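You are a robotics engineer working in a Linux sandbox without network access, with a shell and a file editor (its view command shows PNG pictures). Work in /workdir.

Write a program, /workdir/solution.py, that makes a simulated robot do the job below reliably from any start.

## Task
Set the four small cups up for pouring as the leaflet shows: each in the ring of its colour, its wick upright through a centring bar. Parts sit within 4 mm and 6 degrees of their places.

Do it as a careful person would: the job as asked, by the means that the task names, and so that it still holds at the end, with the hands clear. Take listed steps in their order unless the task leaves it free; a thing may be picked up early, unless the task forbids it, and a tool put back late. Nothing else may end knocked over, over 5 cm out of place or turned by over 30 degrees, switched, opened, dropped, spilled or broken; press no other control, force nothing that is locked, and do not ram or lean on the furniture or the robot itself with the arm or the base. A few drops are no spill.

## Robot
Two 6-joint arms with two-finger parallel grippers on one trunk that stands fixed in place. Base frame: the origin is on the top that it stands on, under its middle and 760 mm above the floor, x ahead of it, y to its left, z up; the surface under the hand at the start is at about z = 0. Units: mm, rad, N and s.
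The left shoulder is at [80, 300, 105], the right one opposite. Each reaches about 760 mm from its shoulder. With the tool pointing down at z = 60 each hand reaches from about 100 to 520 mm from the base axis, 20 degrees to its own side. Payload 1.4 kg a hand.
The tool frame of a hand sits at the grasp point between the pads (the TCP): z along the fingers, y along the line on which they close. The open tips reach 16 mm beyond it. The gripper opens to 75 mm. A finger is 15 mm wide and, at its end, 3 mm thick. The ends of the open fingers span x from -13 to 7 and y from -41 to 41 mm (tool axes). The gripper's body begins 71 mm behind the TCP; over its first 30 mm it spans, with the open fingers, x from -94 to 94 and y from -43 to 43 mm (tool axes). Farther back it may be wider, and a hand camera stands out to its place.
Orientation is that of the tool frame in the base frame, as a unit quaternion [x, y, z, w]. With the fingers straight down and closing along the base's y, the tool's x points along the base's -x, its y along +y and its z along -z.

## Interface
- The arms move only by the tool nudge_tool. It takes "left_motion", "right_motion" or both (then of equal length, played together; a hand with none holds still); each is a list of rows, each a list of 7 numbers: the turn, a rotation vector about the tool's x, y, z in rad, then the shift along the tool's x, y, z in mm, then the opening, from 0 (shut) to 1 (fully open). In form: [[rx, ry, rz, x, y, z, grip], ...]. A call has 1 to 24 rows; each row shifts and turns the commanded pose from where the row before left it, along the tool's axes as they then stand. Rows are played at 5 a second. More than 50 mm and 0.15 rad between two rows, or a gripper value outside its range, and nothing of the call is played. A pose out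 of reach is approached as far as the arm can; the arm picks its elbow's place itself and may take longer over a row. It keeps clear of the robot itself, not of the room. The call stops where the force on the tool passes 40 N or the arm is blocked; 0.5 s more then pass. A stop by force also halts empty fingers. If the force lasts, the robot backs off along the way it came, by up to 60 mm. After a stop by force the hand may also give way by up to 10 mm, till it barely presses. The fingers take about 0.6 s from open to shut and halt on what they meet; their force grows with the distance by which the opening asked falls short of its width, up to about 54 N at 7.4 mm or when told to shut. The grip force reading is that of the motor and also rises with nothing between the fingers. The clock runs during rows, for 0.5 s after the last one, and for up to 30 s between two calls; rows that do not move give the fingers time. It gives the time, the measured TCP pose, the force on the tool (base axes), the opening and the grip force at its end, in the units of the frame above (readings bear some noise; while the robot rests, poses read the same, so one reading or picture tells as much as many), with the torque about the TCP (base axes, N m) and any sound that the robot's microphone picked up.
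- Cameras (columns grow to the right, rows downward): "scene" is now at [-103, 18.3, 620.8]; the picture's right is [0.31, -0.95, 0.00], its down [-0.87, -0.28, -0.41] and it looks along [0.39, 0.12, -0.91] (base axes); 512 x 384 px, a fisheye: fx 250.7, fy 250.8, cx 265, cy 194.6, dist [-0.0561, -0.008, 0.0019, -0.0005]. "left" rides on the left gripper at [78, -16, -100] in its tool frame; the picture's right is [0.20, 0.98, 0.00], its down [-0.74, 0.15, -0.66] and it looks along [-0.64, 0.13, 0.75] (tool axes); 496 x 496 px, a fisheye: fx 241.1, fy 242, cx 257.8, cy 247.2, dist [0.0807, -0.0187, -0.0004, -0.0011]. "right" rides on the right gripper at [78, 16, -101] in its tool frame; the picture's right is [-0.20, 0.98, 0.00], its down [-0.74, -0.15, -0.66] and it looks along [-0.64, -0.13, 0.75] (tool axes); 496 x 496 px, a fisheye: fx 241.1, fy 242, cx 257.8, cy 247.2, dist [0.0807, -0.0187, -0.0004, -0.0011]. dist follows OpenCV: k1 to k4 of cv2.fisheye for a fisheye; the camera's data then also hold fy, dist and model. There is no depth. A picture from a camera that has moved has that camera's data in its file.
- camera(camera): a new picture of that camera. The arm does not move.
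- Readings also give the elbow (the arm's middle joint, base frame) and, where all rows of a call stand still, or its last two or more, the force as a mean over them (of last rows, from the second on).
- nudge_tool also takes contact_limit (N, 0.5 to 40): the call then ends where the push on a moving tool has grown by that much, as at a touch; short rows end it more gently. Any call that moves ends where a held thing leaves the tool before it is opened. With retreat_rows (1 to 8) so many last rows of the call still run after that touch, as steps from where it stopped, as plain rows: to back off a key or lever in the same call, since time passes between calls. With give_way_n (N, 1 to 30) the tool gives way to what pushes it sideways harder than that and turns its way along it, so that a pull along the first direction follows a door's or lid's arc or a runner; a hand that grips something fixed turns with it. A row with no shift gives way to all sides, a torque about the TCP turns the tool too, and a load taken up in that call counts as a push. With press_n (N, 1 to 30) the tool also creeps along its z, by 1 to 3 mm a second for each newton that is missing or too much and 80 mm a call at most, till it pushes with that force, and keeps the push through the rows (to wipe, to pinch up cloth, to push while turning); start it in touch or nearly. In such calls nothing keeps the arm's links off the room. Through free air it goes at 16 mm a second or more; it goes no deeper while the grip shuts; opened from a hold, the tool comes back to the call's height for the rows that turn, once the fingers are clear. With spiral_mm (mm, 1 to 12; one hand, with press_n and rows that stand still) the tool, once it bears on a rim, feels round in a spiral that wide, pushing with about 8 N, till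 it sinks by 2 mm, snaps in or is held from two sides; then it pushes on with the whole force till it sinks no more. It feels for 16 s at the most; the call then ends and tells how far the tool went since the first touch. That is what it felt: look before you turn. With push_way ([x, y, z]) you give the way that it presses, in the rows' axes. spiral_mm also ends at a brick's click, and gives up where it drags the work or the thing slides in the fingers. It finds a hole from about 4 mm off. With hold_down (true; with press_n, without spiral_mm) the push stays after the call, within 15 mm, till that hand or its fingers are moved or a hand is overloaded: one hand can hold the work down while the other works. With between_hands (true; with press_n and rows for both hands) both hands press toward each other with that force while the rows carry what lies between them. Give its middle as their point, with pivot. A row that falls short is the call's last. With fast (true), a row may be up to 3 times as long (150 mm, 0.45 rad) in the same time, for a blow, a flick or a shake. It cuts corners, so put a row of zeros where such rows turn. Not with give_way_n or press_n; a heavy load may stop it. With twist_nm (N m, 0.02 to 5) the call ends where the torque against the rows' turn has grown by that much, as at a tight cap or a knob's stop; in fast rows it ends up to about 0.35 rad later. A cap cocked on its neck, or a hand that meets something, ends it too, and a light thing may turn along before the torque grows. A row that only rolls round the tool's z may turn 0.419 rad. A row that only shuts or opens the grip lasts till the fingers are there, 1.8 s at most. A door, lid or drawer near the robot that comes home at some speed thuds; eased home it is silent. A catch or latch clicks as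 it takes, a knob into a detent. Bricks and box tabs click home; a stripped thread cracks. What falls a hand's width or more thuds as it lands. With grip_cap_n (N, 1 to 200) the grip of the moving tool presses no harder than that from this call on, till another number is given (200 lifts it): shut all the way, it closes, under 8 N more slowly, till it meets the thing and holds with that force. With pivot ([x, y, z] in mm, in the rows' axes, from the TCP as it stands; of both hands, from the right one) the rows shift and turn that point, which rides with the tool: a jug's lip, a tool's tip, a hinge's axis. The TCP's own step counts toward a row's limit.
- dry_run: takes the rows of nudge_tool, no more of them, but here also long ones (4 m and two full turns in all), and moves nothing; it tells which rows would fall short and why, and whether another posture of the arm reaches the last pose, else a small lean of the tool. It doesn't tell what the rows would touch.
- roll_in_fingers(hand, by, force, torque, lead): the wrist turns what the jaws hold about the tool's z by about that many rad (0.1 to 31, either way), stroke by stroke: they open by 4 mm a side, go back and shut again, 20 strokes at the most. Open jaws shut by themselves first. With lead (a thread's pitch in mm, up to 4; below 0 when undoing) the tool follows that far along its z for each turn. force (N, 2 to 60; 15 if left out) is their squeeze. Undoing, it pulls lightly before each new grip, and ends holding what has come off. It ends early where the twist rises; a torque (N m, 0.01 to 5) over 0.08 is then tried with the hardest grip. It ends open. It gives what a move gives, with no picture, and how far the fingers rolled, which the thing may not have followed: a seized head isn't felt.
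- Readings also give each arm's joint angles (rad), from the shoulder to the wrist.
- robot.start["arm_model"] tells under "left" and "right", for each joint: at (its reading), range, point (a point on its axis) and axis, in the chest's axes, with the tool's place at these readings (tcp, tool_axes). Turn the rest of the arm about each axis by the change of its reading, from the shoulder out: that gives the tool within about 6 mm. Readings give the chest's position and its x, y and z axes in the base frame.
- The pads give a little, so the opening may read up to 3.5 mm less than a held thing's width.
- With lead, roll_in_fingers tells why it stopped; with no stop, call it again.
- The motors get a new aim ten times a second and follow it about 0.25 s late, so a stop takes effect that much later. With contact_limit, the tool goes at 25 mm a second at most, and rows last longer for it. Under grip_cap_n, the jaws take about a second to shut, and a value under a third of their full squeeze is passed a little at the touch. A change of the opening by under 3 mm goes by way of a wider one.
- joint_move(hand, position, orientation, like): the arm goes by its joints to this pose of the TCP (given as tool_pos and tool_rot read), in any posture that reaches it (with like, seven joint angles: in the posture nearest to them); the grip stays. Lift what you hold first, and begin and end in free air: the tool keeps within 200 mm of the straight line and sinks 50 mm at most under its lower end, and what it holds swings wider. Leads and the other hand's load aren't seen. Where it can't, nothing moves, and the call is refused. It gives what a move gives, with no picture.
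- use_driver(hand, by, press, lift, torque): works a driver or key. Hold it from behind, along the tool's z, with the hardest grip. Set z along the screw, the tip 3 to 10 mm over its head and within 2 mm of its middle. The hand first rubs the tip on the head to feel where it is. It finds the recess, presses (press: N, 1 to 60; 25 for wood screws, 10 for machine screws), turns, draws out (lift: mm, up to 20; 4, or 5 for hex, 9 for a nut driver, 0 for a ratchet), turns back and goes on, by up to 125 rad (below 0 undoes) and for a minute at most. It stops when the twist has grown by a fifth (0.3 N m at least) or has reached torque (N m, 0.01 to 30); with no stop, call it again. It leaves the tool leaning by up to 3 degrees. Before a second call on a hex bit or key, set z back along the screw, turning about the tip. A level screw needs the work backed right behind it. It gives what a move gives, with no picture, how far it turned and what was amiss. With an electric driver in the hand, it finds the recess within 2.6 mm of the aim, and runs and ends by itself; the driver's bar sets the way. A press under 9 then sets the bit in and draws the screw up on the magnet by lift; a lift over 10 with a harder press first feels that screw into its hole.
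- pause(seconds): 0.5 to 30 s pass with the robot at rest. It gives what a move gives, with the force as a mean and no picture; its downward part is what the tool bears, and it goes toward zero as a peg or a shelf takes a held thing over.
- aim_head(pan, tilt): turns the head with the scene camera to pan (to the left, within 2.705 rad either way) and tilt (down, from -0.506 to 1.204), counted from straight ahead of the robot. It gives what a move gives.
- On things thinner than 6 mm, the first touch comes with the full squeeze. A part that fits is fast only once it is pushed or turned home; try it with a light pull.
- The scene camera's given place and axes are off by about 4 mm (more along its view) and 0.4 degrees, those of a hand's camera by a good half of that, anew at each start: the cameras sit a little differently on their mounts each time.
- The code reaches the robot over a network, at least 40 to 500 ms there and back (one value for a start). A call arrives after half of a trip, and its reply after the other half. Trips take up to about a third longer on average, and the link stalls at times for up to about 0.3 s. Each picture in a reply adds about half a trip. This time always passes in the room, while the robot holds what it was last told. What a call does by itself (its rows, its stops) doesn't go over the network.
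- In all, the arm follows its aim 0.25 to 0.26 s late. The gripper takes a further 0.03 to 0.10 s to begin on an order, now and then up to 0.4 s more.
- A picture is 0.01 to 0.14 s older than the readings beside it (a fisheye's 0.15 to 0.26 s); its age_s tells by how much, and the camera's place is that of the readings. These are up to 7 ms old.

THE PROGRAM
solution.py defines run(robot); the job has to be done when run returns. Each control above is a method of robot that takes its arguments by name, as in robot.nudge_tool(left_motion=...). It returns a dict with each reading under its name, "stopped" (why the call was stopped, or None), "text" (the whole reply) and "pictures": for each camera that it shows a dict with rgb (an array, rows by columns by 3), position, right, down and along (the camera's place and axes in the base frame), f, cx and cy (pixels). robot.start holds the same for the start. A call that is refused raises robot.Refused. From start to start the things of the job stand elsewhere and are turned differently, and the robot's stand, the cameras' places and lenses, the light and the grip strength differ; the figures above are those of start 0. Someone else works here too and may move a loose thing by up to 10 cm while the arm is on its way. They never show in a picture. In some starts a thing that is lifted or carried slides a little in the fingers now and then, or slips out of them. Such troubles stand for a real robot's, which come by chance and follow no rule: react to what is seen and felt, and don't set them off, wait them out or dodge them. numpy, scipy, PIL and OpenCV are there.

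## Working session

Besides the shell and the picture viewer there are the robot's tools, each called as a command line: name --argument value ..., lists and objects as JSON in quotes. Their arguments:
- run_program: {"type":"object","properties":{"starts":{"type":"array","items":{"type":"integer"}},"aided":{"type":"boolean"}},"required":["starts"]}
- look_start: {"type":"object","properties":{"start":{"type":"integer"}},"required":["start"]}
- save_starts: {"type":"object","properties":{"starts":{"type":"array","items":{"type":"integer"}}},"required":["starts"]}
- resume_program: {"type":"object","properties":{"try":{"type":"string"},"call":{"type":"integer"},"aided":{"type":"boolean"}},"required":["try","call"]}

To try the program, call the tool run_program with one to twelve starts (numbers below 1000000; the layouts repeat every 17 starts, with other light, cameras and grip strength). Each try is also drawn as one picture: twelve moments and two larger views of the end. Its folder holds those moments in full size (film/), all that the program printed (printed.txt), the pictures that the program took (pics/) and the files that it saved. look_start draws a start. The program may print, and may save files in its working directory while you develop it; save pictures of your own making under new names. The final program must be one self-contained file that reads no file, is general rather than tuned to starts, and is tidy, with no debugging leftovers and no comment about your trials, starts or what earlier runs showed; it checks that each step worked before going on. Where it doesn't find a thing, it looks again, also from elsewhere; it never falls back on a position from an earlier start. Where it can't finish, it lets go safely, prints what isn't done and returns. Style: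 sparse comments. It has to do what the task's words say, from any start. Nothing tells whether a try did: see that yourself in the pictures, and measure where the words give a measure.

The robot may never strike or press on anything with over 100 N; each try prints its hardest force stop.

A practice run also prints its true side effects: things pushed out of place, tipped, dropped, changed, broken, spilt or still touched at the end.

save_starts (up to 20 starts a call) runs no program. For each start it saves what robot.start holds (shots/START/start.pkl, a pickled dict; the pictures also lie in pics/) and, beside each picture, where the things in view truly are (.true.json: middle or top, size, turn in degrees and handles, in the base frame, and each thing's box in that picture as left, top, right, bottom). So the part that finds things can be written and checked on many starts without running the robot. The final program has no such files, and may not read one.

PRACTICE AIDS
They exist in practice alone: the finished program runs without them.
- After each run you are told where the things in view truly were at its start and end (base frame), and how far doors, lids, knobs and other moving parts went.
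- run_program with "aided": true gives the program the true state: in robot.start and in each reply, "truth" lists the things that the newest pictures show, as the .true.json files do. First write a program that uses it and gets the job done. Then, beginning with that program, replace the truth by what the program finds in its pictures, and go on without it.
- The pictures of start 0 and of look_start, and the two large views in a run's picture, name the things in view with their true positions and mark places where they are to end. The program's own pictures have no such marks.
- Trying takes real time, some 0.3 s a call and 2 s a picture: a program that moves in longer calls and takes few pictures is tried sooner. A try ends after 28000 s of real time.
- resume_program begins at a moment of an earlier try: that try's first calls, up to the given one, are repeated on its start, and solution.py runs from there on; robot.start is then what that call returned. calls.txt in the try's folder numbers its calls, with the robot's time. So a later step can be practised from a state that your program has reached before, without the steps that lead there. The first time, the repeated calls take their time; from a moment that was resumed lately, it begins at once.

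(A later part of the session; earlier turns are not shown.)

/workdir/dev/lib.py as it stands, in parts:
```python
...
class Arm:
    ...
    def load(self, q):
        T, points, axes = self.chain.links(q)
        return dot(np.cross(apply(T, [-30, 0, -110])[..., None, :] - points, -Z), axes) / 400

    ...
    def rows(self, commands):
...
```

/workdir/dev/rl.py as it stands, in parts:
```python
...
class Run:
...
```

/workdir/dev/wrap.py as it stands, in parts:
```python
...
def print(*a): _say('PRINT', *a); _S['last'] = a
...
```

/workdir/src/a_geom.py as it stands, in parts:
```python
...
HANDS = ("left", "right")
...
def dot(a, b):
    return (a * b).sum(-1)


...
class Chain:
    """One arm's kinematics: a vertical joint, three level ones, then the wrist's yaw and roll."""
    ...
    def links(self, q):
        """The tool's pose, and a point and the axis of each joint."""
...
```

```bash
cd /workdir/dev; cat rl.py; cat x59.py; cat > x70.py <<'EOF'
import sys, pickle, numpy as np
np.set_printoptions(precision=1, suppress=True, linewidth=220)
L = pickle.load(open(f'../runs/{sys.argv[1]}/log.pkl','rb'))
hand=sys.argv[2]; a,b=int(sys.argv[3]),int(sys.argv[4])
mv={m[0]:m for m in L['moves']}
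for n in range(a,b+1):
    name,k,r=L['calls'][n-1]
    s=f"{n} {name} t{r.get('time_s')} "
    if name=='nudge_tool':
        s+=f"rows {len(k.get(hand+'_motion',[]))} pos {r[hand+'_tool_pos']} F {r[hand+'_ft_force']} q {np.array(r[hand+'_joint angles'])[[0,1,3,4,5,6]]*1000}"
        if n in mv: 
            m=mv[n]; s+=f"\n      cmd-read {(m[2]-m[3])*1000} want-motors {(m[5]-m[6])*1000 if m[5] is not None else ''} gains {m[4][0]} {m[4][1]}"
    print(s)
EOF
python x70.py 021_start203 right 230 242
```

```text
from util import *
import os
class Run:
    def __init__(s,name):
        s.dir=glob.glob(f'/workdir/runs/{name}')[0]; s.L=pickle.load(open(s.dir+'/log.pkl','rb'))
        s.calls=s.L['calls']; s.looks={l['n']:l for l in s.L['looks']}; s.start=s.L['start']
        s.files=dict(zip([i+1 for i,c in enumerate(s.calls) if c[0]=='camera'],sorted(glob.glob(s.dir+'/pics/*.png'))[3:]))
    def pic(s,n):
        name,k,r=s.calls[n-1]; c=k['camera']; p=dict(r['pictures'][c])
        p['rgb']=cv2.imread(s.files[n])[...,::-1].copy(); return p
    def views(s,n):
        l=s.looks[n]
        if l['hand']=='scene':
            v=View(s.pic(n),l['T']); R=type('R',(),dict(start=s.start))
            return v,v.without([P for h,q in zip(HANDS,l['joints']) for P in Arm(R,h).outline(q)])
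        v=View(s.pic(n),l['tool']@l['mount'])
        return v,v.without([apply(l['tool'],P) for P in hand_parts(l['hand'],l['width'])[:4]],3)
    def world(s,n):
        l=s.looks[n] if n else s.L['end']; W=World([Chain(s.start,h).base for h in HANDS]); W.jig.T=l['jig']; W.floor=l.get('floor',l['boards'][0][2,3]-9)
        for T in l['boards']: b=Board(); b.T=T.copy(); W.boards.append(b)
        for t,x in zip(W.loose,l['loose']): t.T,t.sure,t.ring=x[:3]
        W.held=None if l['held'] is None else W.loose[l['held']]
        W.clutter=np.float32(s.L['clutter'])*15; W.depth=CELL*cv2.distanceTransform(np.uint8(W.clutter>0),cv2.DIST_L2,3)
        return W
    def state(s,n):
        '''world right after look n, and the arms'''
        nxt=min([m for m in s.looks if m>n],default=0); W=s.world(nxt); R=type('R',(),dict(start=s.start)); arms=[Arm(R,h) for h in HANDS]; arms[0].other,arms[1].other=arms[1],arms[0]
        for a in arms:
            own=[x for x in s.looks.values() if x['hand']==a.hand]; a.errors,a.mount=own[-1]['errors'],own[-1]['mount']
            x=[x for x in own if x['n']<=n][-1]; a.reading,a.command,a.width=x['reading'],x['command'],x['width']
        return W,arms,(s.looks[nxt] if nxt else s.L['end'])['seat']
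    def img(s,n):
        im=s.pic(n)['rgb']; return label(np.ascontiguousarray(im[::-1,::-1] if im.shape[0]==496 else im),str(n),20)
if __name__=='__main__':
    r=Run(sys.argv[1]); ns=list(map(int,sys.argv[2:])); mont([r.img(n) for n in ns],min(len(ns),3),'/workdir/dev/m.png',1 if len(ns)<7 else .8)
"""truth of the thing nearest the busy tool, call by call"""
from rl import *
r=Run(sys.argv[1]); hand=sys.argv[2]; a,b=map(int,sys.argv[3:5]); name=sys.argv[5] if len(sys.argv)>5 else 'wick centring bar'
for n,(c,k,rep) in enumerate(r.calls,1):
    if not a<=n<=b or c!='nudge_tool': continue
    T=toolT(rep,hand); xs=[x for x in rep.get('truth') or [] if x['name']==name]
    x=min(xs,key=lambda x:np.linalg.norm(np.array(x['centre'])-T[:3,3])) if xs else None
    print(n,len(k[hand+'_motion']),'tool',T[:3,3].round(1),'jaw slant',round(90-angle(T[:3,1],Z)),'lean',round(angle(T[:3,2],-Z)),'w',rep[hand+'_width'],'F',np.round(rep[hand+'_ft_force']),'|',x and (x['centre'],x['yaw'],x['tilt']))
230 nudge_tool t655.6 rows 20 pos [160.4, 15.6, 202.9] F [-1.3, -4.3, -4.7] q [1269.  202. 1274. 1403. 1578.  -10.]
      cmd-read [-12.1  52.2 -98.8  57.9 -29.  -13.8] want-motors [-32.3  23.9 -70.8  15.   -5.6 -13.2] gains [-0.2 -0.7 -1.8 -0.3 -1.8 -0.6] [-0.1  1.6  0.4  1.9  0.8  1.9]
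231 camera tNone 
232 nudge_tool t657.6 rows 5 pos [166.5, 26.1, 161.1] F [-1.3, -2.1, -1.0] q [1262.  323. 1290. 1381. 1580.  -23.]
      cmd-read [-19.5  39.7 -57.7   2.7 -14.9 -11.9] want-motors [-22.3   0.9 -26.6   9.7   0.2  -3.7] gains [-1.2 -0.7 -1.9 -0.1 -1.8 -0.7] [-0.1  1.6  0.4  1.9  0.8  1.9]
233 camera tNone 
234 nudge_tool t659.4 rows 4 pos [168.4, 16.8, 161.1] F [0.9, 4.9, 2.6] q [1244.  283. 1342. 1363. 1569.  -33.]
      cmd-read [-20.7  -4.3 -34.7  -4.  -27.4 -11. ] want-motors [-15.6  12.4 -43.1  -2.8  -2.6  -0.6] gains [-1.6 -0.4 -1.9 -0.1 -1.9 -0.7] [-0.1  1.6 -0.9  1.9  0.8  1.9]
235 nudge_tool t660.8 rows 4 pos [170.4, 17.3, 156.5] F [-1.9, -5.0, -2.9] q [1239.  291. 1349. 1356. 1567.  -33.]
      cmd-read [-19.4  45.4 -83.4   1.4 -25.8  -6.3] want-motors [-10.3   6.8 -52.1   4.6  -0.4   0.2] gains [-1.7 -0.4 -1.9 -0.  -1.9 -0.7] [-0.1  1.8 -0.9  1.9  0.8  1.9]
236 nudge_tool t662.4 rows 5 pos [172.3, 16.5, 154.8] F [-2.2, -5.1, -3.6] q [1234.  298. 1347. 1358. 1569.  -35.]
      cmd-read [-16.1  41.9 -81.8  48.7 -15.9  -4.1] want-motors [ -4.4  -0.4 -50.1   6.1  -0.6   2.5] gains [-1.8 -0.4 -1.9 -0.  -1.9 -0.7] [-0.1  1.8 -0.9  1.9  0.8  1.9]
237 nudge_tool t664.0 rows 5 pos [171.5, 17.2, 155.7] F [-2.1, -4.1, -3.0] q [1234.  298. 1344. 1360. 1569.  -12.]
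      cmd-read [-16.8  23.8 -79.   46.8 -16.   12.5] want-motors [ -4.6  -1.3 -46.9   3.9  -0.6 -17.8] gains [-1.9 -0.4 -1.9 -0.  -1.9 -0.7] [-0.1  1.8 -0.9  1.9  0.8  1.3]
238 nudge_tool t665.4 rows 4 pos [172.5, 16.4, 157.7] F [-0.2, 1.9, -1.5] q [1232.  293. 1342. 1361. 1569.  -37.]
      cmd-read [-15.2  -7.5 -77.1  45.8 -15.9  -7.3] want-motors [ -2.2   2.2 -44.9   2.8  -0.6   4. ] gains [-1.9 -0.4 -1.9 -0.  -1.9 -0.6] [-0.1  1.8 -0.9  1.9  0.8  1.3]
239 nudge_tool t666.8 rows 4 pos [171.8, 16.7, 155.3] F [-1.7, -4.6, -3.3] q [1234.  302. 1342. 1363. 1569.  -23.]
      cmd-read [-17.3  37.7 -77.1  43.8 -16.   13.7] want-motors [ -4.8  -4.6 -44.9   0.7  -0.6  -6.7] gains [-1.9 -0.4 -1.9 -0.  -1.9 -0.6] [-0.1  1.7 -0.9  1.9  0.8  1.1]
240 nudge_tool t671.2 rows 19 pos [174.8, 19.3, 94.6] F [-0.6, 1.2, 5.5] q [1229.  281. 1607. 1093. 1569.  -31.]
      cmd-read [-12.4  37.  -19.5 -17.8 -15.9  17.9] want-motors [  1.4  -2.8  -3.7 -18.6  -0.6   1.9] gains [-1.9 -0.4 -1.9 -0.4 -1.9 -0.6] [-0.1  1.6 -1.   1.9  0.8  1.2]
241 nudge_tool t673.0 rows 6 pos [171.0, 12.2, 116.2] F [-1.8, -4.4, -2.9] q [1234.  281. 1525. 1213. 1569.  -33.]
      cmd-read [-12.7  35.5 -68.8  45.7 -15.5  10.4] want-motors [ -5.8  -2.6 -35.9   3.   -0.    0.1] gains [-1.9 -0.4 -1.9 -0.4 -1.9 -0.6] [-0.1  1.6 -1.   1.9  0.8  1.2]
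242 camera tNone 
```

```bash
cd /workdir/dev; sed -n 90,180p ../src/a_geom.py; cat > x71.py <<'EOF'
import sys, pickle, glob, numpy as np
np.set_printoptions(precision=0, suppress=True, linewidth=220)
for d in sorted(glob.glob('../runs/02[01]_*')):
    L = pickle.load(open(d+'/log.pkl','rb'))
    for hand in ('left','right'):
        M=[m for m in L['moves'] if m[1]==hand and m[5] is not None]
        if not M: continue
        e=np.array([(m[2]-m[3])*1000 for m in M]); w=np.array([(m[5]-m[6])*1000 for m in M])
        print(d[8:],hand,len(M),'p3',np.percentile(e,3,axis=0),'p97',np.percentile(e,97,axis=0),'miss p90',np.percentile(abs(w),90,axis=0))
EOF
python x71.py
```

```text
def heading(v):
    return np.degrees(np.arctan2(v[..., 1], v[..., 0]))


def align(a, b):
    """The least rotation that takes direction a to direction b."""
    return turn(unit(np.cross(a, b) + 1e-9 * X), angle(a, b))


def gap(P, start, end):
    """Distances of points from a line segment."""
    run = np.subtract(end, start)
    return np.linalg.norm(P - start - np.clip(dot(P - start, run) / dot(run, run), 0, 1)[..., None] * run, axis=-1)


def circle(n):
    a = (np.arange(n) + 0.5) * 2 * np.pi / n
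    return np.c_[np.cos(a), np.sin(a), np.zeros(n)]


def grid(*axes):
    return np.stack(np.meshgrid(*axes, indexing="ij"), -1).reshape(-1, len(axes)).astype(float)


def ramp(v, low, high):
    return np.clip((v - low) / (high - low), 0, 1)


def tool_pose(pos, yaw, pitch, roll=0.0):
    """Fingers down, then leaning forward by pitch with the camera behind them."""
    return shift(pos) @ turn(Z, yaw) @ turn(Y, 180 - np.asarray(pitch, float)) @ turn(Z, roll)


class Chain:
    """One arm's kinematics: a vertical joint, three level ones, then the wrist's yaw and roll."""

    def __init__(self, start, hand):
        model = start["arm_model"][hand]
        chest = from_axes(start["chest axes"], start["chest position"])
        self.limits = np.array(model["range"])[JOINTS]
        self.zero = np.array(model["at"])[JOINTS]
        self.point = apply(chest, np.array(model["point"])[JOINTS])
        self.axis = unit(spin(chest, np.array(model["axis"])[JOINTS]))
        self.tool = chest @ from_axes(model["tool_axes"], model["tcp"])
        level = np.array([0, 0, np.pi / 2, 0, np.pi / 2, 0])
        self.tool, self.point, self.axis = self.links(level)
        self.zero = level
        self.base = self.point[0] * [1, 1, 0]
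        self.wrist = np.array([self.point[4, 0], self.point[4, 1], self.point[5, 2]])

    def links(self, q):
        """The tool's pose, and a point and the axis of each joint."""
        steps = pose((np.asarray(q) - self.zero)[..., None] * self.axis)
        steps[..., :3, 3] = self.point - (steps[..., :3, :3] @ self.point[..., None])[..., 0]
        T = np.broadcast_to(np.eye(4), steps.shape[:-3] + (4, 4))
        points, axes = [], []
        for j in range(6):
            points.append(apply(T, self.point[j]))
            axes.append(spin(T, self.axis[j]))
            T = T @ steps[..., j, :, :]
        return T @ self.tool, np.stack(points, -2), np.stack(axes, -2)

    def forward(self, q):
        return self.links(q)[0]

    def inverse(self, T):
        """Joint angles for tool poses, elbow up; NaN where a pose is out of reach."""
        T = T @ inv(self.tool)
        wrist = apply(T, self.wrist) - self.base
        yaw = np.arctan2(wrist[..., 1], wrist[..., 0])
        local = pose(-yaw[..., None] * Z) @ T
        ahead = local[..., :3, 0]
        pitch = np.arctan2(-ahead[..., 2], ahead[..., 0])
        pitch = np.where(pitch < -np.pi / 2, pitch + 2 * np.pi, pitch)
        swing = np.arcsin(np.clip(ahead[..., 1], -1, 1))
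        rest = pose(-swing[..., None] * Z) @ pose(-pitch[..., None] * Y) @ local
        roll = np.arctan2(rest[..., 2, 1], rest[..., 1, 1])
        flat = [complex(p[0] - self.base[0], p[2]) for p in (*self.point[1:4], self.wrist)]
        upper, fore, hand = np.diff(flat)
        goal = np.hypot(wrist[..., 0], wrist[..., 1]) + 1j * wrist[..., 2] - flat[0] - hand * np.exp(-1j * pitch)
        cos = (abs(goal) ** 2 + abs(upper) ** 2 - abs(fore) ** 2) / (2 * abs(goal) * abs(upper))
        lift = np.angle(goal) + np.arccos(np.where(abs(cos) < 0.9999, cos, np.nan))
        lean = np.angle(upper) - lift
        bend = np.angle(fore) - np.angle(goal - abs(upper) * np.exp(1j * lift))
        sense = np.sign(self.axis[range(6), [2, 1, 1, 1, 2, 0]])
        q = np.stack([yaw, lean, bend - lean, pitch - bend, swing, roll], -1)
        return self.zero + sense * ((q + np.pi) % (2 * np.pi) - np.pi)

    def margin(self, q):
        return np.nan_to_num(np.minimum(q - self.limits[:, 0], self.limits[:, 1] - q).min(-1), nan=-1.0)
020_start172 left 322 p3 [-17. -32. -29. -49. -30. -25.] p97 [ 9. 32. 33. 30. 24. 20.] miss p90 [10.  9. 12. 15.  8. 12.]
020_start172 right 129 p3 [-17. -34. -43. -28. -24. -23.] p97 [ 6. 32. 18. 36. 23. 19.] miss p90 [ 9.  8. 12. 10.  8. 11.]
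020_start173 left 88 p3 [-15. -36. -24. -35. -21. -20.] p97 [16. 27. 29. 24. 23. 24.] miss p90 [9. 8. 9. 8. 8. 9.]
020_start173 right 157 p3 [ -7. -44. -34. -32. -23. -18.] p97 [11. 36. 27. 30. 22. 18.] miss p90 [ 5. 10. 13. 10.  6.  6.]
020_start174 left 81 p3 [-12. -38. -47. -58. -24. -21.] p97 [10. 48. 27. 36. 57. 61.] miss p90 [ 6. 10. 17. 18. 12. 15.]
020_start174 right 270 p3 [-16. -49. -26. -51. -23. -33.] p97 [16. 26. 36. 32. 21. 24.] miss p90 [ 8. 11. 10. 14.  7. 10.]
020_start176 left 64 p3 [-14. -41. -37. -30. -18. -15.] p97 [11. 32. 33. 25. 18. 17.] miss p90 [ 7. 10. 21. 10. 10.  6.]
020_start176 right 172 p3 [-13. -30. -22. -49. -19. -25.] p97 [ 9. 30. 30. 21. 18. 20.] miss p90 [6. 7. 9. 9. 7. 7.]
020_start178 left 126 p3 [-16. -32. -42. -28. -18. -23.] p97 [10. 31. 20. 28. 19. 25.] miss p90 [8. 8. 8. 8. 8. 7.]
020_start178 right 155 p3 [-11. -37. -46. -26. -22. -21.] p97 [13. 38. 22. 33. 26. 25.] miss p90 [ 6. 11. 14. 11.  5.  7.]
020_start180 left 149 p3 [-13. -40. -27. -27. -24. -19.] p97 [10. 25. 25. 28. 24. 17.] miss p90 [7. 8. 8. 9. 6. 7.]
020_start180 right 141 p3 [-14. -47. -34. -34. -20. -17.] p97 [ 8. 32. 29. 29. 19. 18.] miss p90 [ 5.  8. 13. 12.  6.  6.]
020_start181 left 151 p3 [-13. -38. -33. -22. -26. -24.] p97 [17. 30. 20. 36. 25. 30.] miss p90 [8. 8. 9. 9. 7. 8.]
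020_start181 right 143 p3 [-10. -34. -41. -21. -20. -21.] p97 [12. 31. 17. 33. 16. 21.] miss p90 [ 6.  7. 10.  8.  6.  7.]
020_start182 left 145 p3 [-14. -32. -23. -43. -25. -21.] p97 [ 7. 28. 33. 18. 25. 17.] miss p90 [ 7.  9. 11.  9.  7.  6.]
020_start182 right 135 p3 [-14. -41. -29. -39. -22. -26.] p97 [ 7. 39. 58. 27. 20. 20.] miss p90 [10. 11. 22. 15.  5.  8.]
020_start183 left 128 p3 [-16. -35. -31. -25. -21. -26.] p97 [12. 27. 24. 32. 24. 20.] miss p90 [ 6.  8. 11.  7.  7.  7.]
020_start183 right 220 p3 [-10. -37. -58. -28. -20. -18.] p97 [13. 44. 19. 52. 21. 25.] miss p90 [ 5. 11. 16. 13.  6.  6.]
020_start184 left 105 p3 [-14. -33. -29. -33. -21. -16.] p97 [14. 29. 25. 27. 24. 22.] miss p90 [10. 10. 12. 12.  7.  7.]
020_start184 right 174 p3 [-25. -32. -60. -59. -23. -23.] p97 [ 9. 45. 24. 40. 25. 16.] miss p90 [12. 15. 23. 20.  7.  8.]
020_start185 left 58 p3 [-14. -35. -43. -27. -21. -21.] p97 [10. 36. 22. 27. 18. 26.] miss p90 [ 7. 12. 14. 17. 18. 12.]
020_start185 right 261 p3 [-18. -33. -28. -48. -31. -27.] p97 [ 9. 37. 34. 18. 20. 16.] miss p90 [ 9. 11. 12. 11.  7.  9.]
020_start186 left 145 p3 [-13. -34. -26. -45. -20. -22.] p97 [18. 29. 44. 33. 31. 22.] miss p90 [11. 11. 19. 15. 10.  9.]
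020_start186 right 235 p3 [-13. -38. -34. -42. -24. -20.] p97 [13. 28. 29. 34. 36. 22.] miss p90 [ 9. 11. 12. 11. 10.  9.]
021_start187 left 135 p3 [-12. -28. -32. -29. -20. -17.] p97 [12. 28. 19. 30. 21. 19.] miss p90 [ 7.  7.  9. 11.  6. 11.]
021_start187 right 172 p3 [-11. -36. -66. -27. -25. -15.] p97 [11. 52. 18. 51. 24. 20.] miss p90 [ 6. 13. 24. 15.  6.  7.]
021_start188 left 70 p3 [-19. -42. -30. -33. -23. -29.] p97 [ 9. 31. 25. 35. 17. 20.] miss p90 [ 8. 10. 13. 10.  7.  7.]
021_start188 right 166 p3 [-16. -39. -25. -51. -18. -21.] p97 [12. 24. 24. 29. 21. 19.] miss p90 [ 7.  9. 10. 11.  6. 10.]
021_start189 left 99 p3 [-14. -42. -33. -33. -23. -22.] p97 [ 7. 32. 19. 33. 27. 16.] miss p90 [6. 8. 9. 8. 7. 8.]
021_start189 right 137 p3 [-12. -40. -35. -31. -25. -19.] p97 [ 9. 32. 21. 32. 23. 16.] miss p90 [ 5.  9. 11.  9.  6.  7.]
021_start191 left 79 p3 [-12. -38. -53. -59. -23. -24.] p97 [11. 49. 28. 38. 67. 65.] miss p90 [ 7. 15. 27. 21. 14. 22.]
021_start191 right 254 p3 [-15. -35. -31. -63. -21. -17.] p97 [14. 38. 36. 30. 24. 23.] miss p90 [ 8. 10. 11. 15.  8.  7.]
021_start192 left 114 p3 [-13. -49. -23. -45. -21. -23.] p97 [13. 23. 37. 27. 22. 21.] miss p90 [ 8.  7. 10. 11.  8. 10.]
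021_start192 right 152 p3 [-12. -39. -38. -46. -23. -23.] p97 [12. 34. 24. 35. 23. 19.] miss p90 [ 7. 11. 18. 12.  6.  8.]
021_start194 left 34 p3 [ -9. -38. -40. -21. -24. -24.] p97 [12. 33. 16. 44. 21. 22.] miss p90 [ 6. 10. 12. 10.  9.  8.]
021_start194 right 193 p3 [-11. -40. -23. -38. -18. -21.] p97 [ 8. 28. 22. 20. 21. 21.] miss p90 [6. 7. 8. 9. 9. 7.]
021_start196 left 31 p3 [-13. -34. -27. -30. -26. -19.] p97 [10. 29. 24. 22. 25. 19.] miss p90 [ 7.  8. 14. 12. 33. 14.]
021_start196 right 206 p3 [-12. -38. -27. -36. -23. -18.] p97 [14. 30. 29. 29. 20. 19.] miss p90 [ 9.  8. 13. 10.  6.  8.]
021_start197 left 143 p3 [-12. -36. -29. -29. -22. -15.] p97 [12. 31. 24. 25. 25. 19.] miss p90 [ 8.  8. 10.  9. 10.  8.]
021_start197 right 139 p3 [ -8. -44. -39. -28. -18. -18.] p97 [12. 38. 29. 26. 22. 19.] miss p90 [ 6. 12. 14. 10.  8.  6.]
021_start202 left 58 p3 [ -9. -40. -40. -31. -19. -21.] p97 [17. 39. 18. 30. 51. 22.] miss p90 [ 7. 10. 15. 16. 24.  9.]
021_start202 right 194 p3 [-13. -36. -24. -35. -26. -19.] p97 [ 8. 25. 29. 19. 24. 15.] miss p90 [6. 7. 7. 8. 6. 5.]
021_start203 left 126 p3 [ -9. -38. -52. -39. -25. -22.] p97 [17. 27. 22. 55. 22. 27.] miss p90 [11. 12. 15. 16.  9. 11.]
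021_start203 right 277 p3 [-17. -24. -91. -33. -32. -12.] p97 [21. 47. 15. 57. 16. 42.] miss p90 [11. 11. 48. 15.  7. 15.]
```

```bash
cd /workdir/dev; cat ../src/b_view.py | sed -n 1,10p; grep -n "LEAD\|GIVE\|BALLS\|MAST\|CAUTION" ../src/*.py | head -20; cat > x72.py <<'EOF'
import sys, pickle, glob, numpy as np
np.set_printoptions(precision=0, suppress=True, linewidth=220)
for d in sorted(glob.glob('../runs/02[01]_*')):
    L = pickle.load(open(d+'/log.pkl','rb'))
    last=None
    for m in L['moves']:
        if m[5] is None: continue
        e=(m[2]-m[3])*1000
        if abs(e[2])>56:
            r=L['calls'][m[0]-1][2]; h=m[1]
            if last is not None and m[0]-last<3: last=m[0]; continue
            last=m[0]
            print(d[8:],m[0],h[0],'pos',np.array(r[h+'_tool_pos']),'q',m[3]*1000,'c-r',e,'F',np.array(r[h+'_ft_force']),'w',r[h+'_width'])
EOF
python x72.py | cut -c1-200 | head -90
```

```text
# The hand cameras' mounts; by joint, the lead that a command needs over friction, bare and under load,
# and the share of that lead by which the drive gives.
MOUNTS = {"left": pose([-0.5991, -0.4881, 1.3039], [78.2, -16.2, -100.3]),
          "right": pose([-0.5147, -0.6330, 1.6901], [78.2, 16.2, -100.3])}
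LEAD = np.array([[9, 4, 2, 24, 16, 17], [0, 25, 26, 15, 15, 0]]) / 1000
GIVE = np.array([-0.33, -0.04, -0.02, -0.05, -0.16, -0.1])
FULL = 75.0

# What the robot keeps apart: balls on the left hand (tool frame, with radii), and rods for the mast and its foot.
BALLS = np.array([[5, 42, 10, 4], [-13, 33, -24, 27], [-78, 49, -64, 20], [3, 64, -61, 6], [-84, 22, -91, 22]])
../src/b_view.py:5:LEAD = np.array([[9, 4, 2, 24, 16, 17], [0, 25, 26, 15, 15, 0]]) / 1000
../src/b_view.py:6:GIVE = np.array([-0.33, -0.04, -0.02, -0.05, -0.16, -0.1])
../src/b_view.py:10:BALLS = np.array([[5, 42, 10, 4], [-13, 33, -24, 27], [-78, 49, -64, 20], [3, 64, -61, 6], [-84, 22, -91, 22]])
../src/b_view.py:11:BALLS = np.vstack([BALLS, BALLS * [1, -1, 1, 1], [[-44, 0, -110, 36], [-42, 0, -174, 36], [83, -20, -116, 17]]])
../src/b_view.py:12:MAST = [((36, 0, 0), (-195, 0, 600), 22), ((0, 0, 0), (0, 0, 23), 54)]
../src/b_view.py:13:CAUTION = 10
../src/d_arm.py:14:        self.errors = np.array([np.zeros(6), np.zeros(6), GIVE])
../src/d_arm.py:20:        self.other, self.adrift, self.caution = None, False, CAUTION
../src/d_arm.py:57:        hand = apply(T, BALLS[:, :3] * [1, SIDE[self.hand], 1])
../src/d_arm.py:58:        balls, radii = np.concatenate([hand, points[..., 3:5, :]], -2), np.r_[BALLS[:, 3], 52, 52]
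../src/d_arm.py:59:        rods = MAST + [(*self.other.chain.links(self.other.home - self.other.errors[0])[1][1:3], 56)]
../src/d_arm.py:61:        own = gap(hand, points[..., 1:2, :], points[..., 2:3, :]) - BALLS[:, 3] - 45
../src/d_arm.py:136:            friction = LEAD[0] + LEAD[1] * np.abs(self.load(aims))
../src/h_job.py:365:            each.caution = CAUTION
020_start172 69 l pos [220. 438.  51.] q [-859. -284. 2356.  974. 1649. 1491.] c-r [-3. 40. 64. 17. 75. -8.] F [ 1. -1. 16.] w 46.8
020_start172 312 r pos [330. 194. 172.] q [1018.  731.  770.  916. 1443.  201.] c-r [  3.  46. -67.  53.  16.  10.] F [-5. -8. -4.] w 75.2
020_start174 90 l pos [ 196. -267.  146.] q [1216.  948.  497. 1047.  997. -621.] c-r [ -2.  48. -59.  39.  19.  -7.] F [-4.  7. -3.] w 47.6
020_start178 352 l pos [ 312. -110.  103.] q [1002.  885.  627. 1415. 1665.  588.] c-r [ -3.  44. -66.  43.  15.  12.] F [-5.  7. -3.] w 75.0
020_start178 367 l pos [ 293. -130.   61.] q [1093.  951.  670. 1354. 1787.  679.] c-r [  3.  47. -63.  42.  -9.  14.] F [-3.  9. -3.] w 15.8
020_start182 170 r pos [185. 144. 181.] q [1309.  623.  785. 1326. 1592.  -65.] c-r [ -8.  -1.  58. -44.  -9. -20.] F [0. 0. 2.] w 1.4
020_start182 204 r pos [276. 164. 227.] q [1157.  778.  377. 1356. 1649.   31.] c-r [  1. -14.  75. -16.  14.  16.] F [-1. -3. -1.] w 1.7
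020_start182 430 r pos [280. 182. 166.] q [1103.  881.  428. 1344. 1267. -735.] c-r [ -4. -53.  62. -25. -19. -10.] F [0. 1. 1.] w 24.7
020_start183 317 r pos [288. 119. 216.] q [1056.  637.  641. 1337. 1517.   -5.] c-r [  5.  55. -79.  61. -17. -17.] F [-4. -7. -5.] w 1.4
020_start183 336 r pos [290. 115. 154.] q [1047.  663.  829. 1253. 1518.  -10.] c-r [ -4.  49. -63.  51. -10.  -8.] F [-5. -7. -4.] w 20.0
020_start183 380 r pos [207. 166. 177.] q [1264.  731.  625. 1335. 1613.  180.] c-r [  5.  51. -68.  52.  14.  18.] F [-0. -7. -4.] w 15.4
020_start183 392 r pos [209. 168. 143.] q [1257.  726.  768. 1236. 1599.  173.] c-r [  2.  44. -59.  50. -10.  13.] F [-3. -9. -5.] w 24.6
020_start183 425 r pos [292. 133. 144.] q [1065.  707.  801. 1210. 1532.    3.] c-r [  7.  48. -63.  52.  10.  15.] F [-4. -9. -5.] w 25.5
020_start183 478 r pos [249.  44. 181.] q [1054.  464. 1007. 1421. 1531.  -10.] c-r [  8.  40. -58.  46. -14. -16.] F [-4. -7. -6.] w 16.0
020_start183 526 r pos [304. 146. 167.] q [ 990.  752.  663. 1230. 1328.   16.] c-r [ -6.  44. -57.   1. -16.  23.] F [-6. -6. -6.] w 74.8
020_start183 569 r pos [290. 128. 182.] q [1061.  688.  688. 1295. 1522.    3.] c-r [ 11.  57. -97.  72. -10.  -8.] F [-4. -8. -5.] w 15.7
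020_start183 573 r pos [291. 126. 139.] q [1059.  632.  951. 1115. 1531.    9.] c-r [ 10. -21. -58.  58.  18.  17.] F [ 1.  1. -2.] w 15.7
020_start183 589 r pos [296. 128. 144.] q [1051.  700.  815. 1206. 1517.   -3.] c-r [ -2.  52. -81.  66.   8.  -4.] F [-4. -7. -4.] w 24.7
020_start184 191 r pos [187. 188. 173.] q [1312.  785.  557. 1318. 1559.  -16.] c-r [ -8.  36. -61.  40. -14. -10.] F [-3. -5. -3.] w 1.7
020_start184 227 r pos [281. 160. 174.] q [1121.  803.  524. 1316. 1578.   47.] c-r [-13.  57. -79.  57. -18. -14.] F [-5. -6. -4.] w 1.5
020_start184 243 r pos [283. 155. 171.] q [1121.  742.  646. 1248. 1597.   49.] c-r [ -6.   7. -59.   9.   9.  -6.] F [2. 6. 3.] w 20.5
020_start184 365 r pos [280. 174. 176.] q [1126.  766.  607. 1206. 1487. -190.] c-r [   2.   70. -125.   77.  -15.  -19.] F [-3. -7. -4.] w 15.9
020_start184 380 r pos [282. 175. 158.] q [1129.  757.  693. 1148. 1503. -192.] c-r [  2.  51. -67.  48.  12.   5.] F [-3. -8. -4.] w 25.6
020_start185 12 l pos [ 236. -152.  144.] q [1225.  808.  607. 1377. 1688.  166.] c-r [ -8.  49. -66.  40. -15. -21.] F [-3.  8. -4.] w 75.1
020_start186 479 l pos [101. -97. 172.] q [1360.   84. 1651.  796. 1194. -456.] c-r [ -1. -14.  66. -54.  -6. -18.] F [ 1. -4.  2.] w 75.0
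020_start186 668 l pos [ 206. -249.  198.] q [1213.  723.  735.  890. 1255.   99.] c-r [ 15. -45.  79. -51.  -2. -22.] F [ 3. -8.  4.] w 75.0
021_start187 183 r pos [210. 133. 214.] q [1237.  616.  663. 1398. 1559.  -38.] c-r [  2.  52. -78.  48. -20. -14.] F [-3. -7. -6.] w 1.7
021_start187 260 r pos [306. 133. 212.] q [1052.  709.  546. 1318. 1574.   28.] c-r [  5.  45. -65.  44.  21.  13.] F [-4. -7. -5.] w 2.2
021_start187 276 r pos [311. 130. 166.] q [1037.  754.  637. 1292. 1555.    2.] c-r [ -3.  64. -57.  53. -14.  -6.] F [-3. -5. -1.] w 2.2
021_start187 309 r pos [305. 133. 207.] q [1045.  677.  627. 1271. 1543.   23.] c-r [  0.  40. -60.  38. -15.   9.] F [-4. -6. -5.] w 2.0
021_start187 313 r pos [308. 125. 158.] q [1035.  787.  599. 1347. 1557.   14.] c-r [ -8.  50. -69.  44.  21.  14.] F [-5. -7. -5.] w 2.0
021_start187 323 r pos [309. 129. 148.] q [1038.  843.  532. 1379. 1557.   12.] c-r [ -2.  65. -98.  59. -12.  -6.] F [-5. -7. -4.] w 19.9
021_start187 338 r pos [212.  38. 208.] q [1138.  340. 1079. 1421. 1574.   93.] c-r [  2.  41. -57.  36.  19.  13.] F [-1. -6. -4.] w 2.3
021_start187 361 r pos [304.  40. 209.] q [ 946.  475.  894. 1388. 1538.  -84.] c-r [ -0.  43. -63.  39. -21. -11.] F [-4. -5. -5.] w 1.8
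021_start187 512 r pos [276. 120. 169.] q [1114.  672.  752. 1326. 1726.  415.] c-r [  5.  46. -65.  39. -21. -15.] F [-4. -7. -5.] w 74.9
021_start191 14 l pos [ 285. -140.  148.] q [ 911.  826.  663. 1351.  824. -709.] c-r [ -8.  50. -69.  46. -23.  16.] F [-6.  6. -4.] w 75.0
021_start191 103 r pos [245. 131.  93.] q [1169.  848.  735. 1358. 1546. -143.] c-r [  2.  50. -63.  46. -11.   9.] F [-4. -9. -4.] w 49.8
021_start191 135 l pos [457.  80. 103.] q [ 454.  815.  757. 1407. 1477.  173.] c-r [ -4.  52. -57.  39.  -8. -17.] F [-8.  3. -3.] w 46.3
021_start191 322 l pos [ 212. -170.  161.] q [1140.  789.  620. 1351. 1080. -534.] c-r [  4.  53. -60.  36. -16. -21.] F [-1.  3. -1.] w 75.0
021_start197 482 r pos [253.  94. 185.] q [1114.  607.  778. 1421. 1527. -162.] c-r [  8.  50. -63.  33. -10. -11.] F [-3. -8. -5.] w 15.8
021_start203 185 l pos [299. 124.  87.] q [ 340.  511. 1531. 1438. 1115.  344.] c-r [ 16.  27. -64.  57.  14.  10.] F [-5.  0. -2.] w 75.3
021_start203 230 r pos [160.  16. 203.] q [1269.  202. 1274. 1403. 1578.  -10.] c-r [-12.  52. -99.  58. -29. -14.] F [-1. -4. -5.] w 2.0
021_start203 235 r pos [170.  17. 156.] q [1239.  291. 1349. 1356. 1567.  -33.] c-r [-19.  45. -83.   1. -26.  -6.] F [-2. -5. -3.] w 2.0
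021_start203 247 r pos [173.  18. 162.] q [1236.  300. 1319. 1375. 1574.  -24.] c-r [-16. -11. -65.  43. -32.  15.] F [-0.  1. -2.] w 2.0
021_start203 293 r pos [164.  28. 209.] q [1264.  241. 1203. 1412. 1573.    5.] c-r [-10.  33. -68.  41. -29.  -9.] F [-2. -4. -5.] w 1.8
021_start203 301 r pos [172.  20. 159.] q [1237.  340. 1274. 1412. 1571.  -31.] c-r [-17.  -4. -63.  50. -27.  -7.] F [ 0.  2. -0.] w 1.8
021_start203 311 r pos [177.  27. 148.] q [1237.  361. 1288. 1372. 1583.  -33.] c-r [-10.  47. -86.  57.   5.  -2.] F [-2. -6. -4.] w 20.0
021_start203 326 r pos [100. -27. 143.] q [1581.  -77. 1834. 1150. 1991.  681.] c-r [-11.  29. -65.  38.  16.  13.] F [ 2. -3. -3.] w 75.1
021_start203 332 r pos [172.  18. 120.] q [1237.  360. 1410. 1306. 1574.  -30.] c-r [ -7. -12. -57.  45. -30.  21.] F [ 1.  2. -1.] w 60.0
021_start203 347 r pos [169.  10. 114.] q [1237.  353. 1445. 1306. 1573.  -28.] c-r [ -6.  31. -68.  47. -16.  10.] F [-2. -5. -2.] w 2.2
021_start203 353 r pos [172.  14. 158.] q [1234.  337. 1288. 1426. 1573.  -30.] c-r [ -9.  49. -67.  52. -27.   7.] F [-1. -2. -0.] w 2.2
021_start203 367 r pos [170.  13. 145.] q [1237.  374. 1292. 1435. 1573.  -37.] c-r [ -7.  42. -83.  56. -14.  -0.] F [-2. -6. -3.] w 20.2
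021_start203 387 r pos [253.  41. 207.] q [1058.  393. 1012. 1393. 1588.   40.] c-r [ -7.  42. -85.  56. -24.  20.] F [-2. -5. -6.] w 2.1
021_start203 418 r pos [261.  35. 142.] q [1038.  510. 1100. 1372. 1592.   24.] c-r [ -6.  47. -96.  65. -14.  12.] F [-4. -7. -4.] w 20.0
021_start203 438 r pos [187. -76. 209.] q [1063.  -56. 1527. 1431. 1602.   68.] c-r [ -4.  -5. -61.  40.   4.  15.] F [-1. -1. -3.] w 1.9
021_start203 442 r pos [190. -74. 159.] q [1052.   82. 1597. 1407. 1588.   54.] c-r [-16.  30. -66.  44. -30.  -6.] F [-2. -3. -4.] w 1.9
021_start203 452 r pos [191. -73. 149.] q [1047.   82. 1639. 1367. 1585.   49.] c-r [ -7.  29. -65.  45. -16.   0.] F [-2. -3. -3.] w 20.2
021_start203 472 r pos [279. -51. 210.] q [ 869.  208. 1239. 1426. 1578. -117.] c-r [ -7. -14. -61.  44.   8.  -5.] F [-0. -1. -4.] w 2.1
021_start203 483 r pos [281. -61. 114.] q [ 841.  360. 1442. 1326. 1566. -154.] c-r [ -5.  27. -64.  51. -15.   2.] F [-4. -4. -2.] w 2.1
021_start203 503 r pos [281. -59. 148.] q [ 822.  363. 1295. 1450. 1580.   89.] c-r [  1.  -6. -79.  56. -17.  14.] F [-1.  0. -3.] w 22.2
021_start203 524 l pos [ 130. -182.  161.] q [1405.  618.  888. 1300. 1766. 1408.] c-r [ 14.  35. -72.  57.  -7.  19.] F [ 0.  8. -4.] w 75.1
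021_start203 546 l pos [302. -64. 166.] q [1121.  407. 1225. 1201. 2178. 1300.] c-r [  3.  23. -65.  59.  19.  24.] F [-2.  5. -3.] w 75.1
021_start203 563 l pos [369.  46. 165.] q [ 773.  326. 1297. 1176. 1927.  602.] c-r [ -1.  23. -65.  55.  10.  13.] F [-4.  4. -3.] w 75.1
021_start203 577 r pos [352. -48. 204.] q [ 689.  394. 1019. 1440. 1642.  492.] c-r [ -7.   1. -66.   5. -25.   1.] F [-0.  1. -1.] w 75.1
021_start203 581 r pos [320.  50. 160.] q [ 949.  361. 1286. 1005. 1648.  129.] c-r [-11.  39. -76.  57. -28.  21.] F [-3. -4. -3.] w 75.1
021_start203 586 r pos [260.  13. 207.] q [ 993.  223. 1253. 1258. 1590.  155.] c-r [-12.  38. -73.  52. -25.  -2.] F [-4. -4. -4.] w 75.1
021_start203 589 r pos [269.  -8. 193.] q [1089.   45. 1566. 1138. 2107. 1204.] c-r [-17.  -3. -76.  55. -29.  -6.] F [ 0.  0. -3.] w 75.1
021_start203 593 r pos [275.  18. 171.] q [ 935.  -10. 1751.  749. 1365. -440.] c-r [ -8.  29. -58. -14. -25.  -1.] F [-3. -2. -3.] w 75.1
021_start203 596 r pos [267.  14. 200.] q [ 951.    5. 1604.  911. 1384. -421.] c-r [  2.  32. -67.  47.  11.  20.] F [-2. -3. -4.] w 75.1
021_start203 599 r pos [268. -44. 222.] q [ 887. -105. 1597. 1082. 1707.  552.] c-r [-13.  32. -65.  49. -27.  -1.] F [-3. -3. -5.] w 75.1
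021_start203 607 r pos [275.  16. 165.] q [1101.  244. 1415. 1253. 2112. 1372.] c-r [ -1.  36. -79.   8.   9.  19.] F [-2. -5. -3.] w 75.1
021_start203 619 r pos [ 276. -140.  200.] q [ 820. -279. 1820. 1155. 2047.  778.] c-r [ -3.  29. -59.  49. -23.   6.] F [-2. -2. -4.] w 75.1
021_start203 623 r pos [289.  81. 162.] q [1042.  147. 1663.  576. 1651.  202.] c-r [-10.  38. -81.   3. -25.   0.] F [-4. -5. -2.] w 75.1
021_start203 629 r pos [275.  -3. 194.] q [ 840.  353. 1133. 1421. 1265. -276.] c-r [-10.  41. -77.  52. -30.  -6.] F [-4. -4. -3.] w 75.1
021_start203 636 r pos [264.   8. 150.] q [ 829.  194. 1546. 1100. 1025. -876.] c-r [-11.  30. -66.  45. -30.  -4.] F [-4. -2. -3.] w 75.1
021_start203 645 r pos [236. -40. 195.] q [1121.  -66. 1648. 1199. 2063. 1038.] c-r [-14.  40. -83.  56. -27.  -7.] F [-2. -4. -4.] w 75.1
```

```bash
cd /workdir/dev; cat > x73.py <<'EOF'
from rl import *
np.set_printoptions(precision=2, suppress=True, linewidth=220)
for name in sys.argv[1:]:
  r=Run(name)
  for hand in HANDS:
    ch=Chain(r.start,hand); rows=[]
    for m in r.L['moves']:
        if m[1]!=hand or m[5] is None: continue
        rep=r.calls[m[0]-1][2]
        T,pts,ax=ch.links(m[3]); F=np.array(rep[hand+'_ft_force']); M=np.array(rep[hand+'_torque'])
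        tau=dot(np.cross(T[:3,3]-pts,F)/1000+M,ax)
        rows.append(np.r_[m[0],(m[2]-m[3]),tau])
    A=np.array(rows); e=A[:,1:7]; tau=A[:,7:]
    K=np.array([-np.median(tau[abs(e[:,j])>0.008,j]/e[abs(e[:,j])>0.008,j]) for j in range(6)])
    print(name,hand,'K',K,'resid mrad',np.median(abs(tau/-K-e),0)*1000)
    big=np.flatnonzero(abs(e[:,2])>0.056)[:14]
    for i in big: print('   ',int(A[i,0]),(e[i]*1000).round(),(tau[i]/-K*1000).round())
EOF
python x73.py 021_start203 020_start184 021_start187
```

```text
021_start203 left K [ 6.61 -3.14 45.82 -1.15  0.14  4.19] resid mrad [ 24.37 141.96  12.86 435.97 762.71  11.27]
    185 [ 16.  27. -64.  57.  14.  10.] [-137.  117.  -29.  578.   21.   39.]
    524 [ 14.  35. -72.  57.  -7.  19.] [   86.   367.   -49.  1692. -2184.    93.]
    546 [  3.  23. -65.  59.  19.  24.] [  59.  300.  -42. 1216.  488.   69.]
    563 [ -1.  23. -65.  55.  10.  13.] [  46.  177.  -40. 1278.  120.   40.]
021_start203 right K [ 8.93 -9.94 10.69 -7.34  0.32  1.89] resid mrad [ 15.55  41.87  89.42  78.78 291.33  21.85]
    230 [-12.  52. -99.  58. -29. -14.] [   7.   94. -173.  150. -173.  -15.]
    232 [-19.  40. -58.   3. -15. -12.] [-20.  26. -73.  88. 173. -22.]
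    235 [-19.  45. -83.   1. -26.  -6.] [  -1.   74. -175.  187.  -26.  -27.]
    236 [-16.  42. -82.  49. -16.  -4.] [  -9.   81. -180.  171.   62.  -32.]
    237 [-17.  24. -79.  47. -16.  12.] [ -29.   63. -144.  135.  255.   13.]
    238 [-15.  -7. -77.  46. -16.  -7.] [-24.  50.   5. -68. 408. -49.]
    239 [-17.  38. -77.  44. -16.  14.] [  -7.   73. -159.  148.   11.   18.]
    241 [-13.  36. -69.  46. -15.  10.] [ -10.   82. -169.  147.   14.   -2.]
    243 [-13.  42. -84.  48. -16.  14.] [  29.   80. -163.  156. -540.   27.]
    247 [-16. -11. -65.  43. -32.  15.] [-33.  74. -25. -52.  76.  18.]
    248 [-14.  -8. -65.  24. -29.   7.] [-40.  47.  -6. -40. 379. -20.]
    249 [-11.  38. -72.   4. -29.  -7.] [ -12.   26. -137.  185.   79.  -43.]
    250 [-14.  -5. -72.  46. -29.  14.] [-24.  67. -33. -31.  66.  32.]
    251 [-15.  41. -72.  46. -29.   7.] [ -36.   54. -150.  157.  355.  -22.]
020_start184 left K [20.16 -6.35 46.02 -5.98  1.65  2.55] resid mrad [ 6.64 53.6   9.58 85.79 81.02 20.41]
020_start184 right K [ 12.75 -13.83  40.39 -27.11   2.16   3.67] resid mrad [15.56 32.   17.26 23.33 47.93 10.83]
    191 [ -8.  36. -61.  40. -14. -10.] [-44.  63. -36.  54.  75. -23.]
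    227 [-13.  57. -79.  57. -18. -14.] [-79.  95. -49.  74. 140. -24.]
    243 [ -6.   7. -59.   9.   9.  -6.] [-14. -68.  40. -58.  38. -23.]
    365 [   2.   70. -125.   77.  -15.  -19.] [ 15.  89. -51.  75. -69. -23.]
    367 [  7.  73. -86.  33.  21. -10.] [  5.   4. -32.  58.  15. -23.]
    369 [  2. -13. -63.  41. -12. -11.] [ -4.  88. -26.  17. -18. -19.]
    380 [  2.  51. -67.  48.  12.   5.] [  3. 116. -61.  83.  15.  -8.]
021_start187 left K [16.91 13.18 41.89  0.62  2.28  3.4 ] resid mrad [  7.61  28.7    8.92 472.99  49.38  14.34]
021_start187 right K [ 13.66 -17.39  43.63 -31.02   0.11   4.35] resid mrad [ 12.13  27.54  17.78  24.11 655.05   9.42]
    183 [  2.  52. -78.  48. -20. -14.] [  -7.   87.  -51.   64. -166.  -25.]
    260 [  5.  45. -65.  44.  21.  13.] [  2.  85. -50.  70.  33.  13.]
    262 [-10.  51. -66.  52. -23. -16.] [   2.   22.  -22.   35. -677.  -11.]
    264 [ -9.  51. -73.  49. -24. -11.] [-35.  48. -38.  60. 714. -18.]
    265 [ -6.  45. -61.  39. -15.   9.] [ -39.   49.  -31.   44. 1350.    2.]
    266 [ -5.  -8. -73.  12. -12. -14.] [-23.   6.  14. -31. 878. -11.]
    267 [ -5.  58. -67.  56.  17. -12.] [ -2.  11. -17.  31. 585.  -9.]
    268 [ -4.  48. -59.  44. -25.   9.] [-31.  78. -43.  57. 751.   9.]
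    276 [ -3.  64. -57.  53. -14.  -6.] [ -7.   1. -24.  47. 274.  -9.]
    309 [  0.  40. -60.  38. -15.   9.] [  -4.   90.  -51.   65. -181.   11.]
    313 [ -8.  50. -69.  44.  21.  14.] [ -37.   95.  -54.   71. 1636.    3.]
    323 [ -2.  65. -98.  59. -12.  -6.] [-22.  88. -51.  70. 407.   0.]
    338 [  2.  41. -57.  36.  19.  13.] [   24.    55.   -44.    46. -1331.    31.]
    361 [ -0.  43. -63.  39. -21. -11.] [   3.   72.  -49.   54. -523.  -22.]
```

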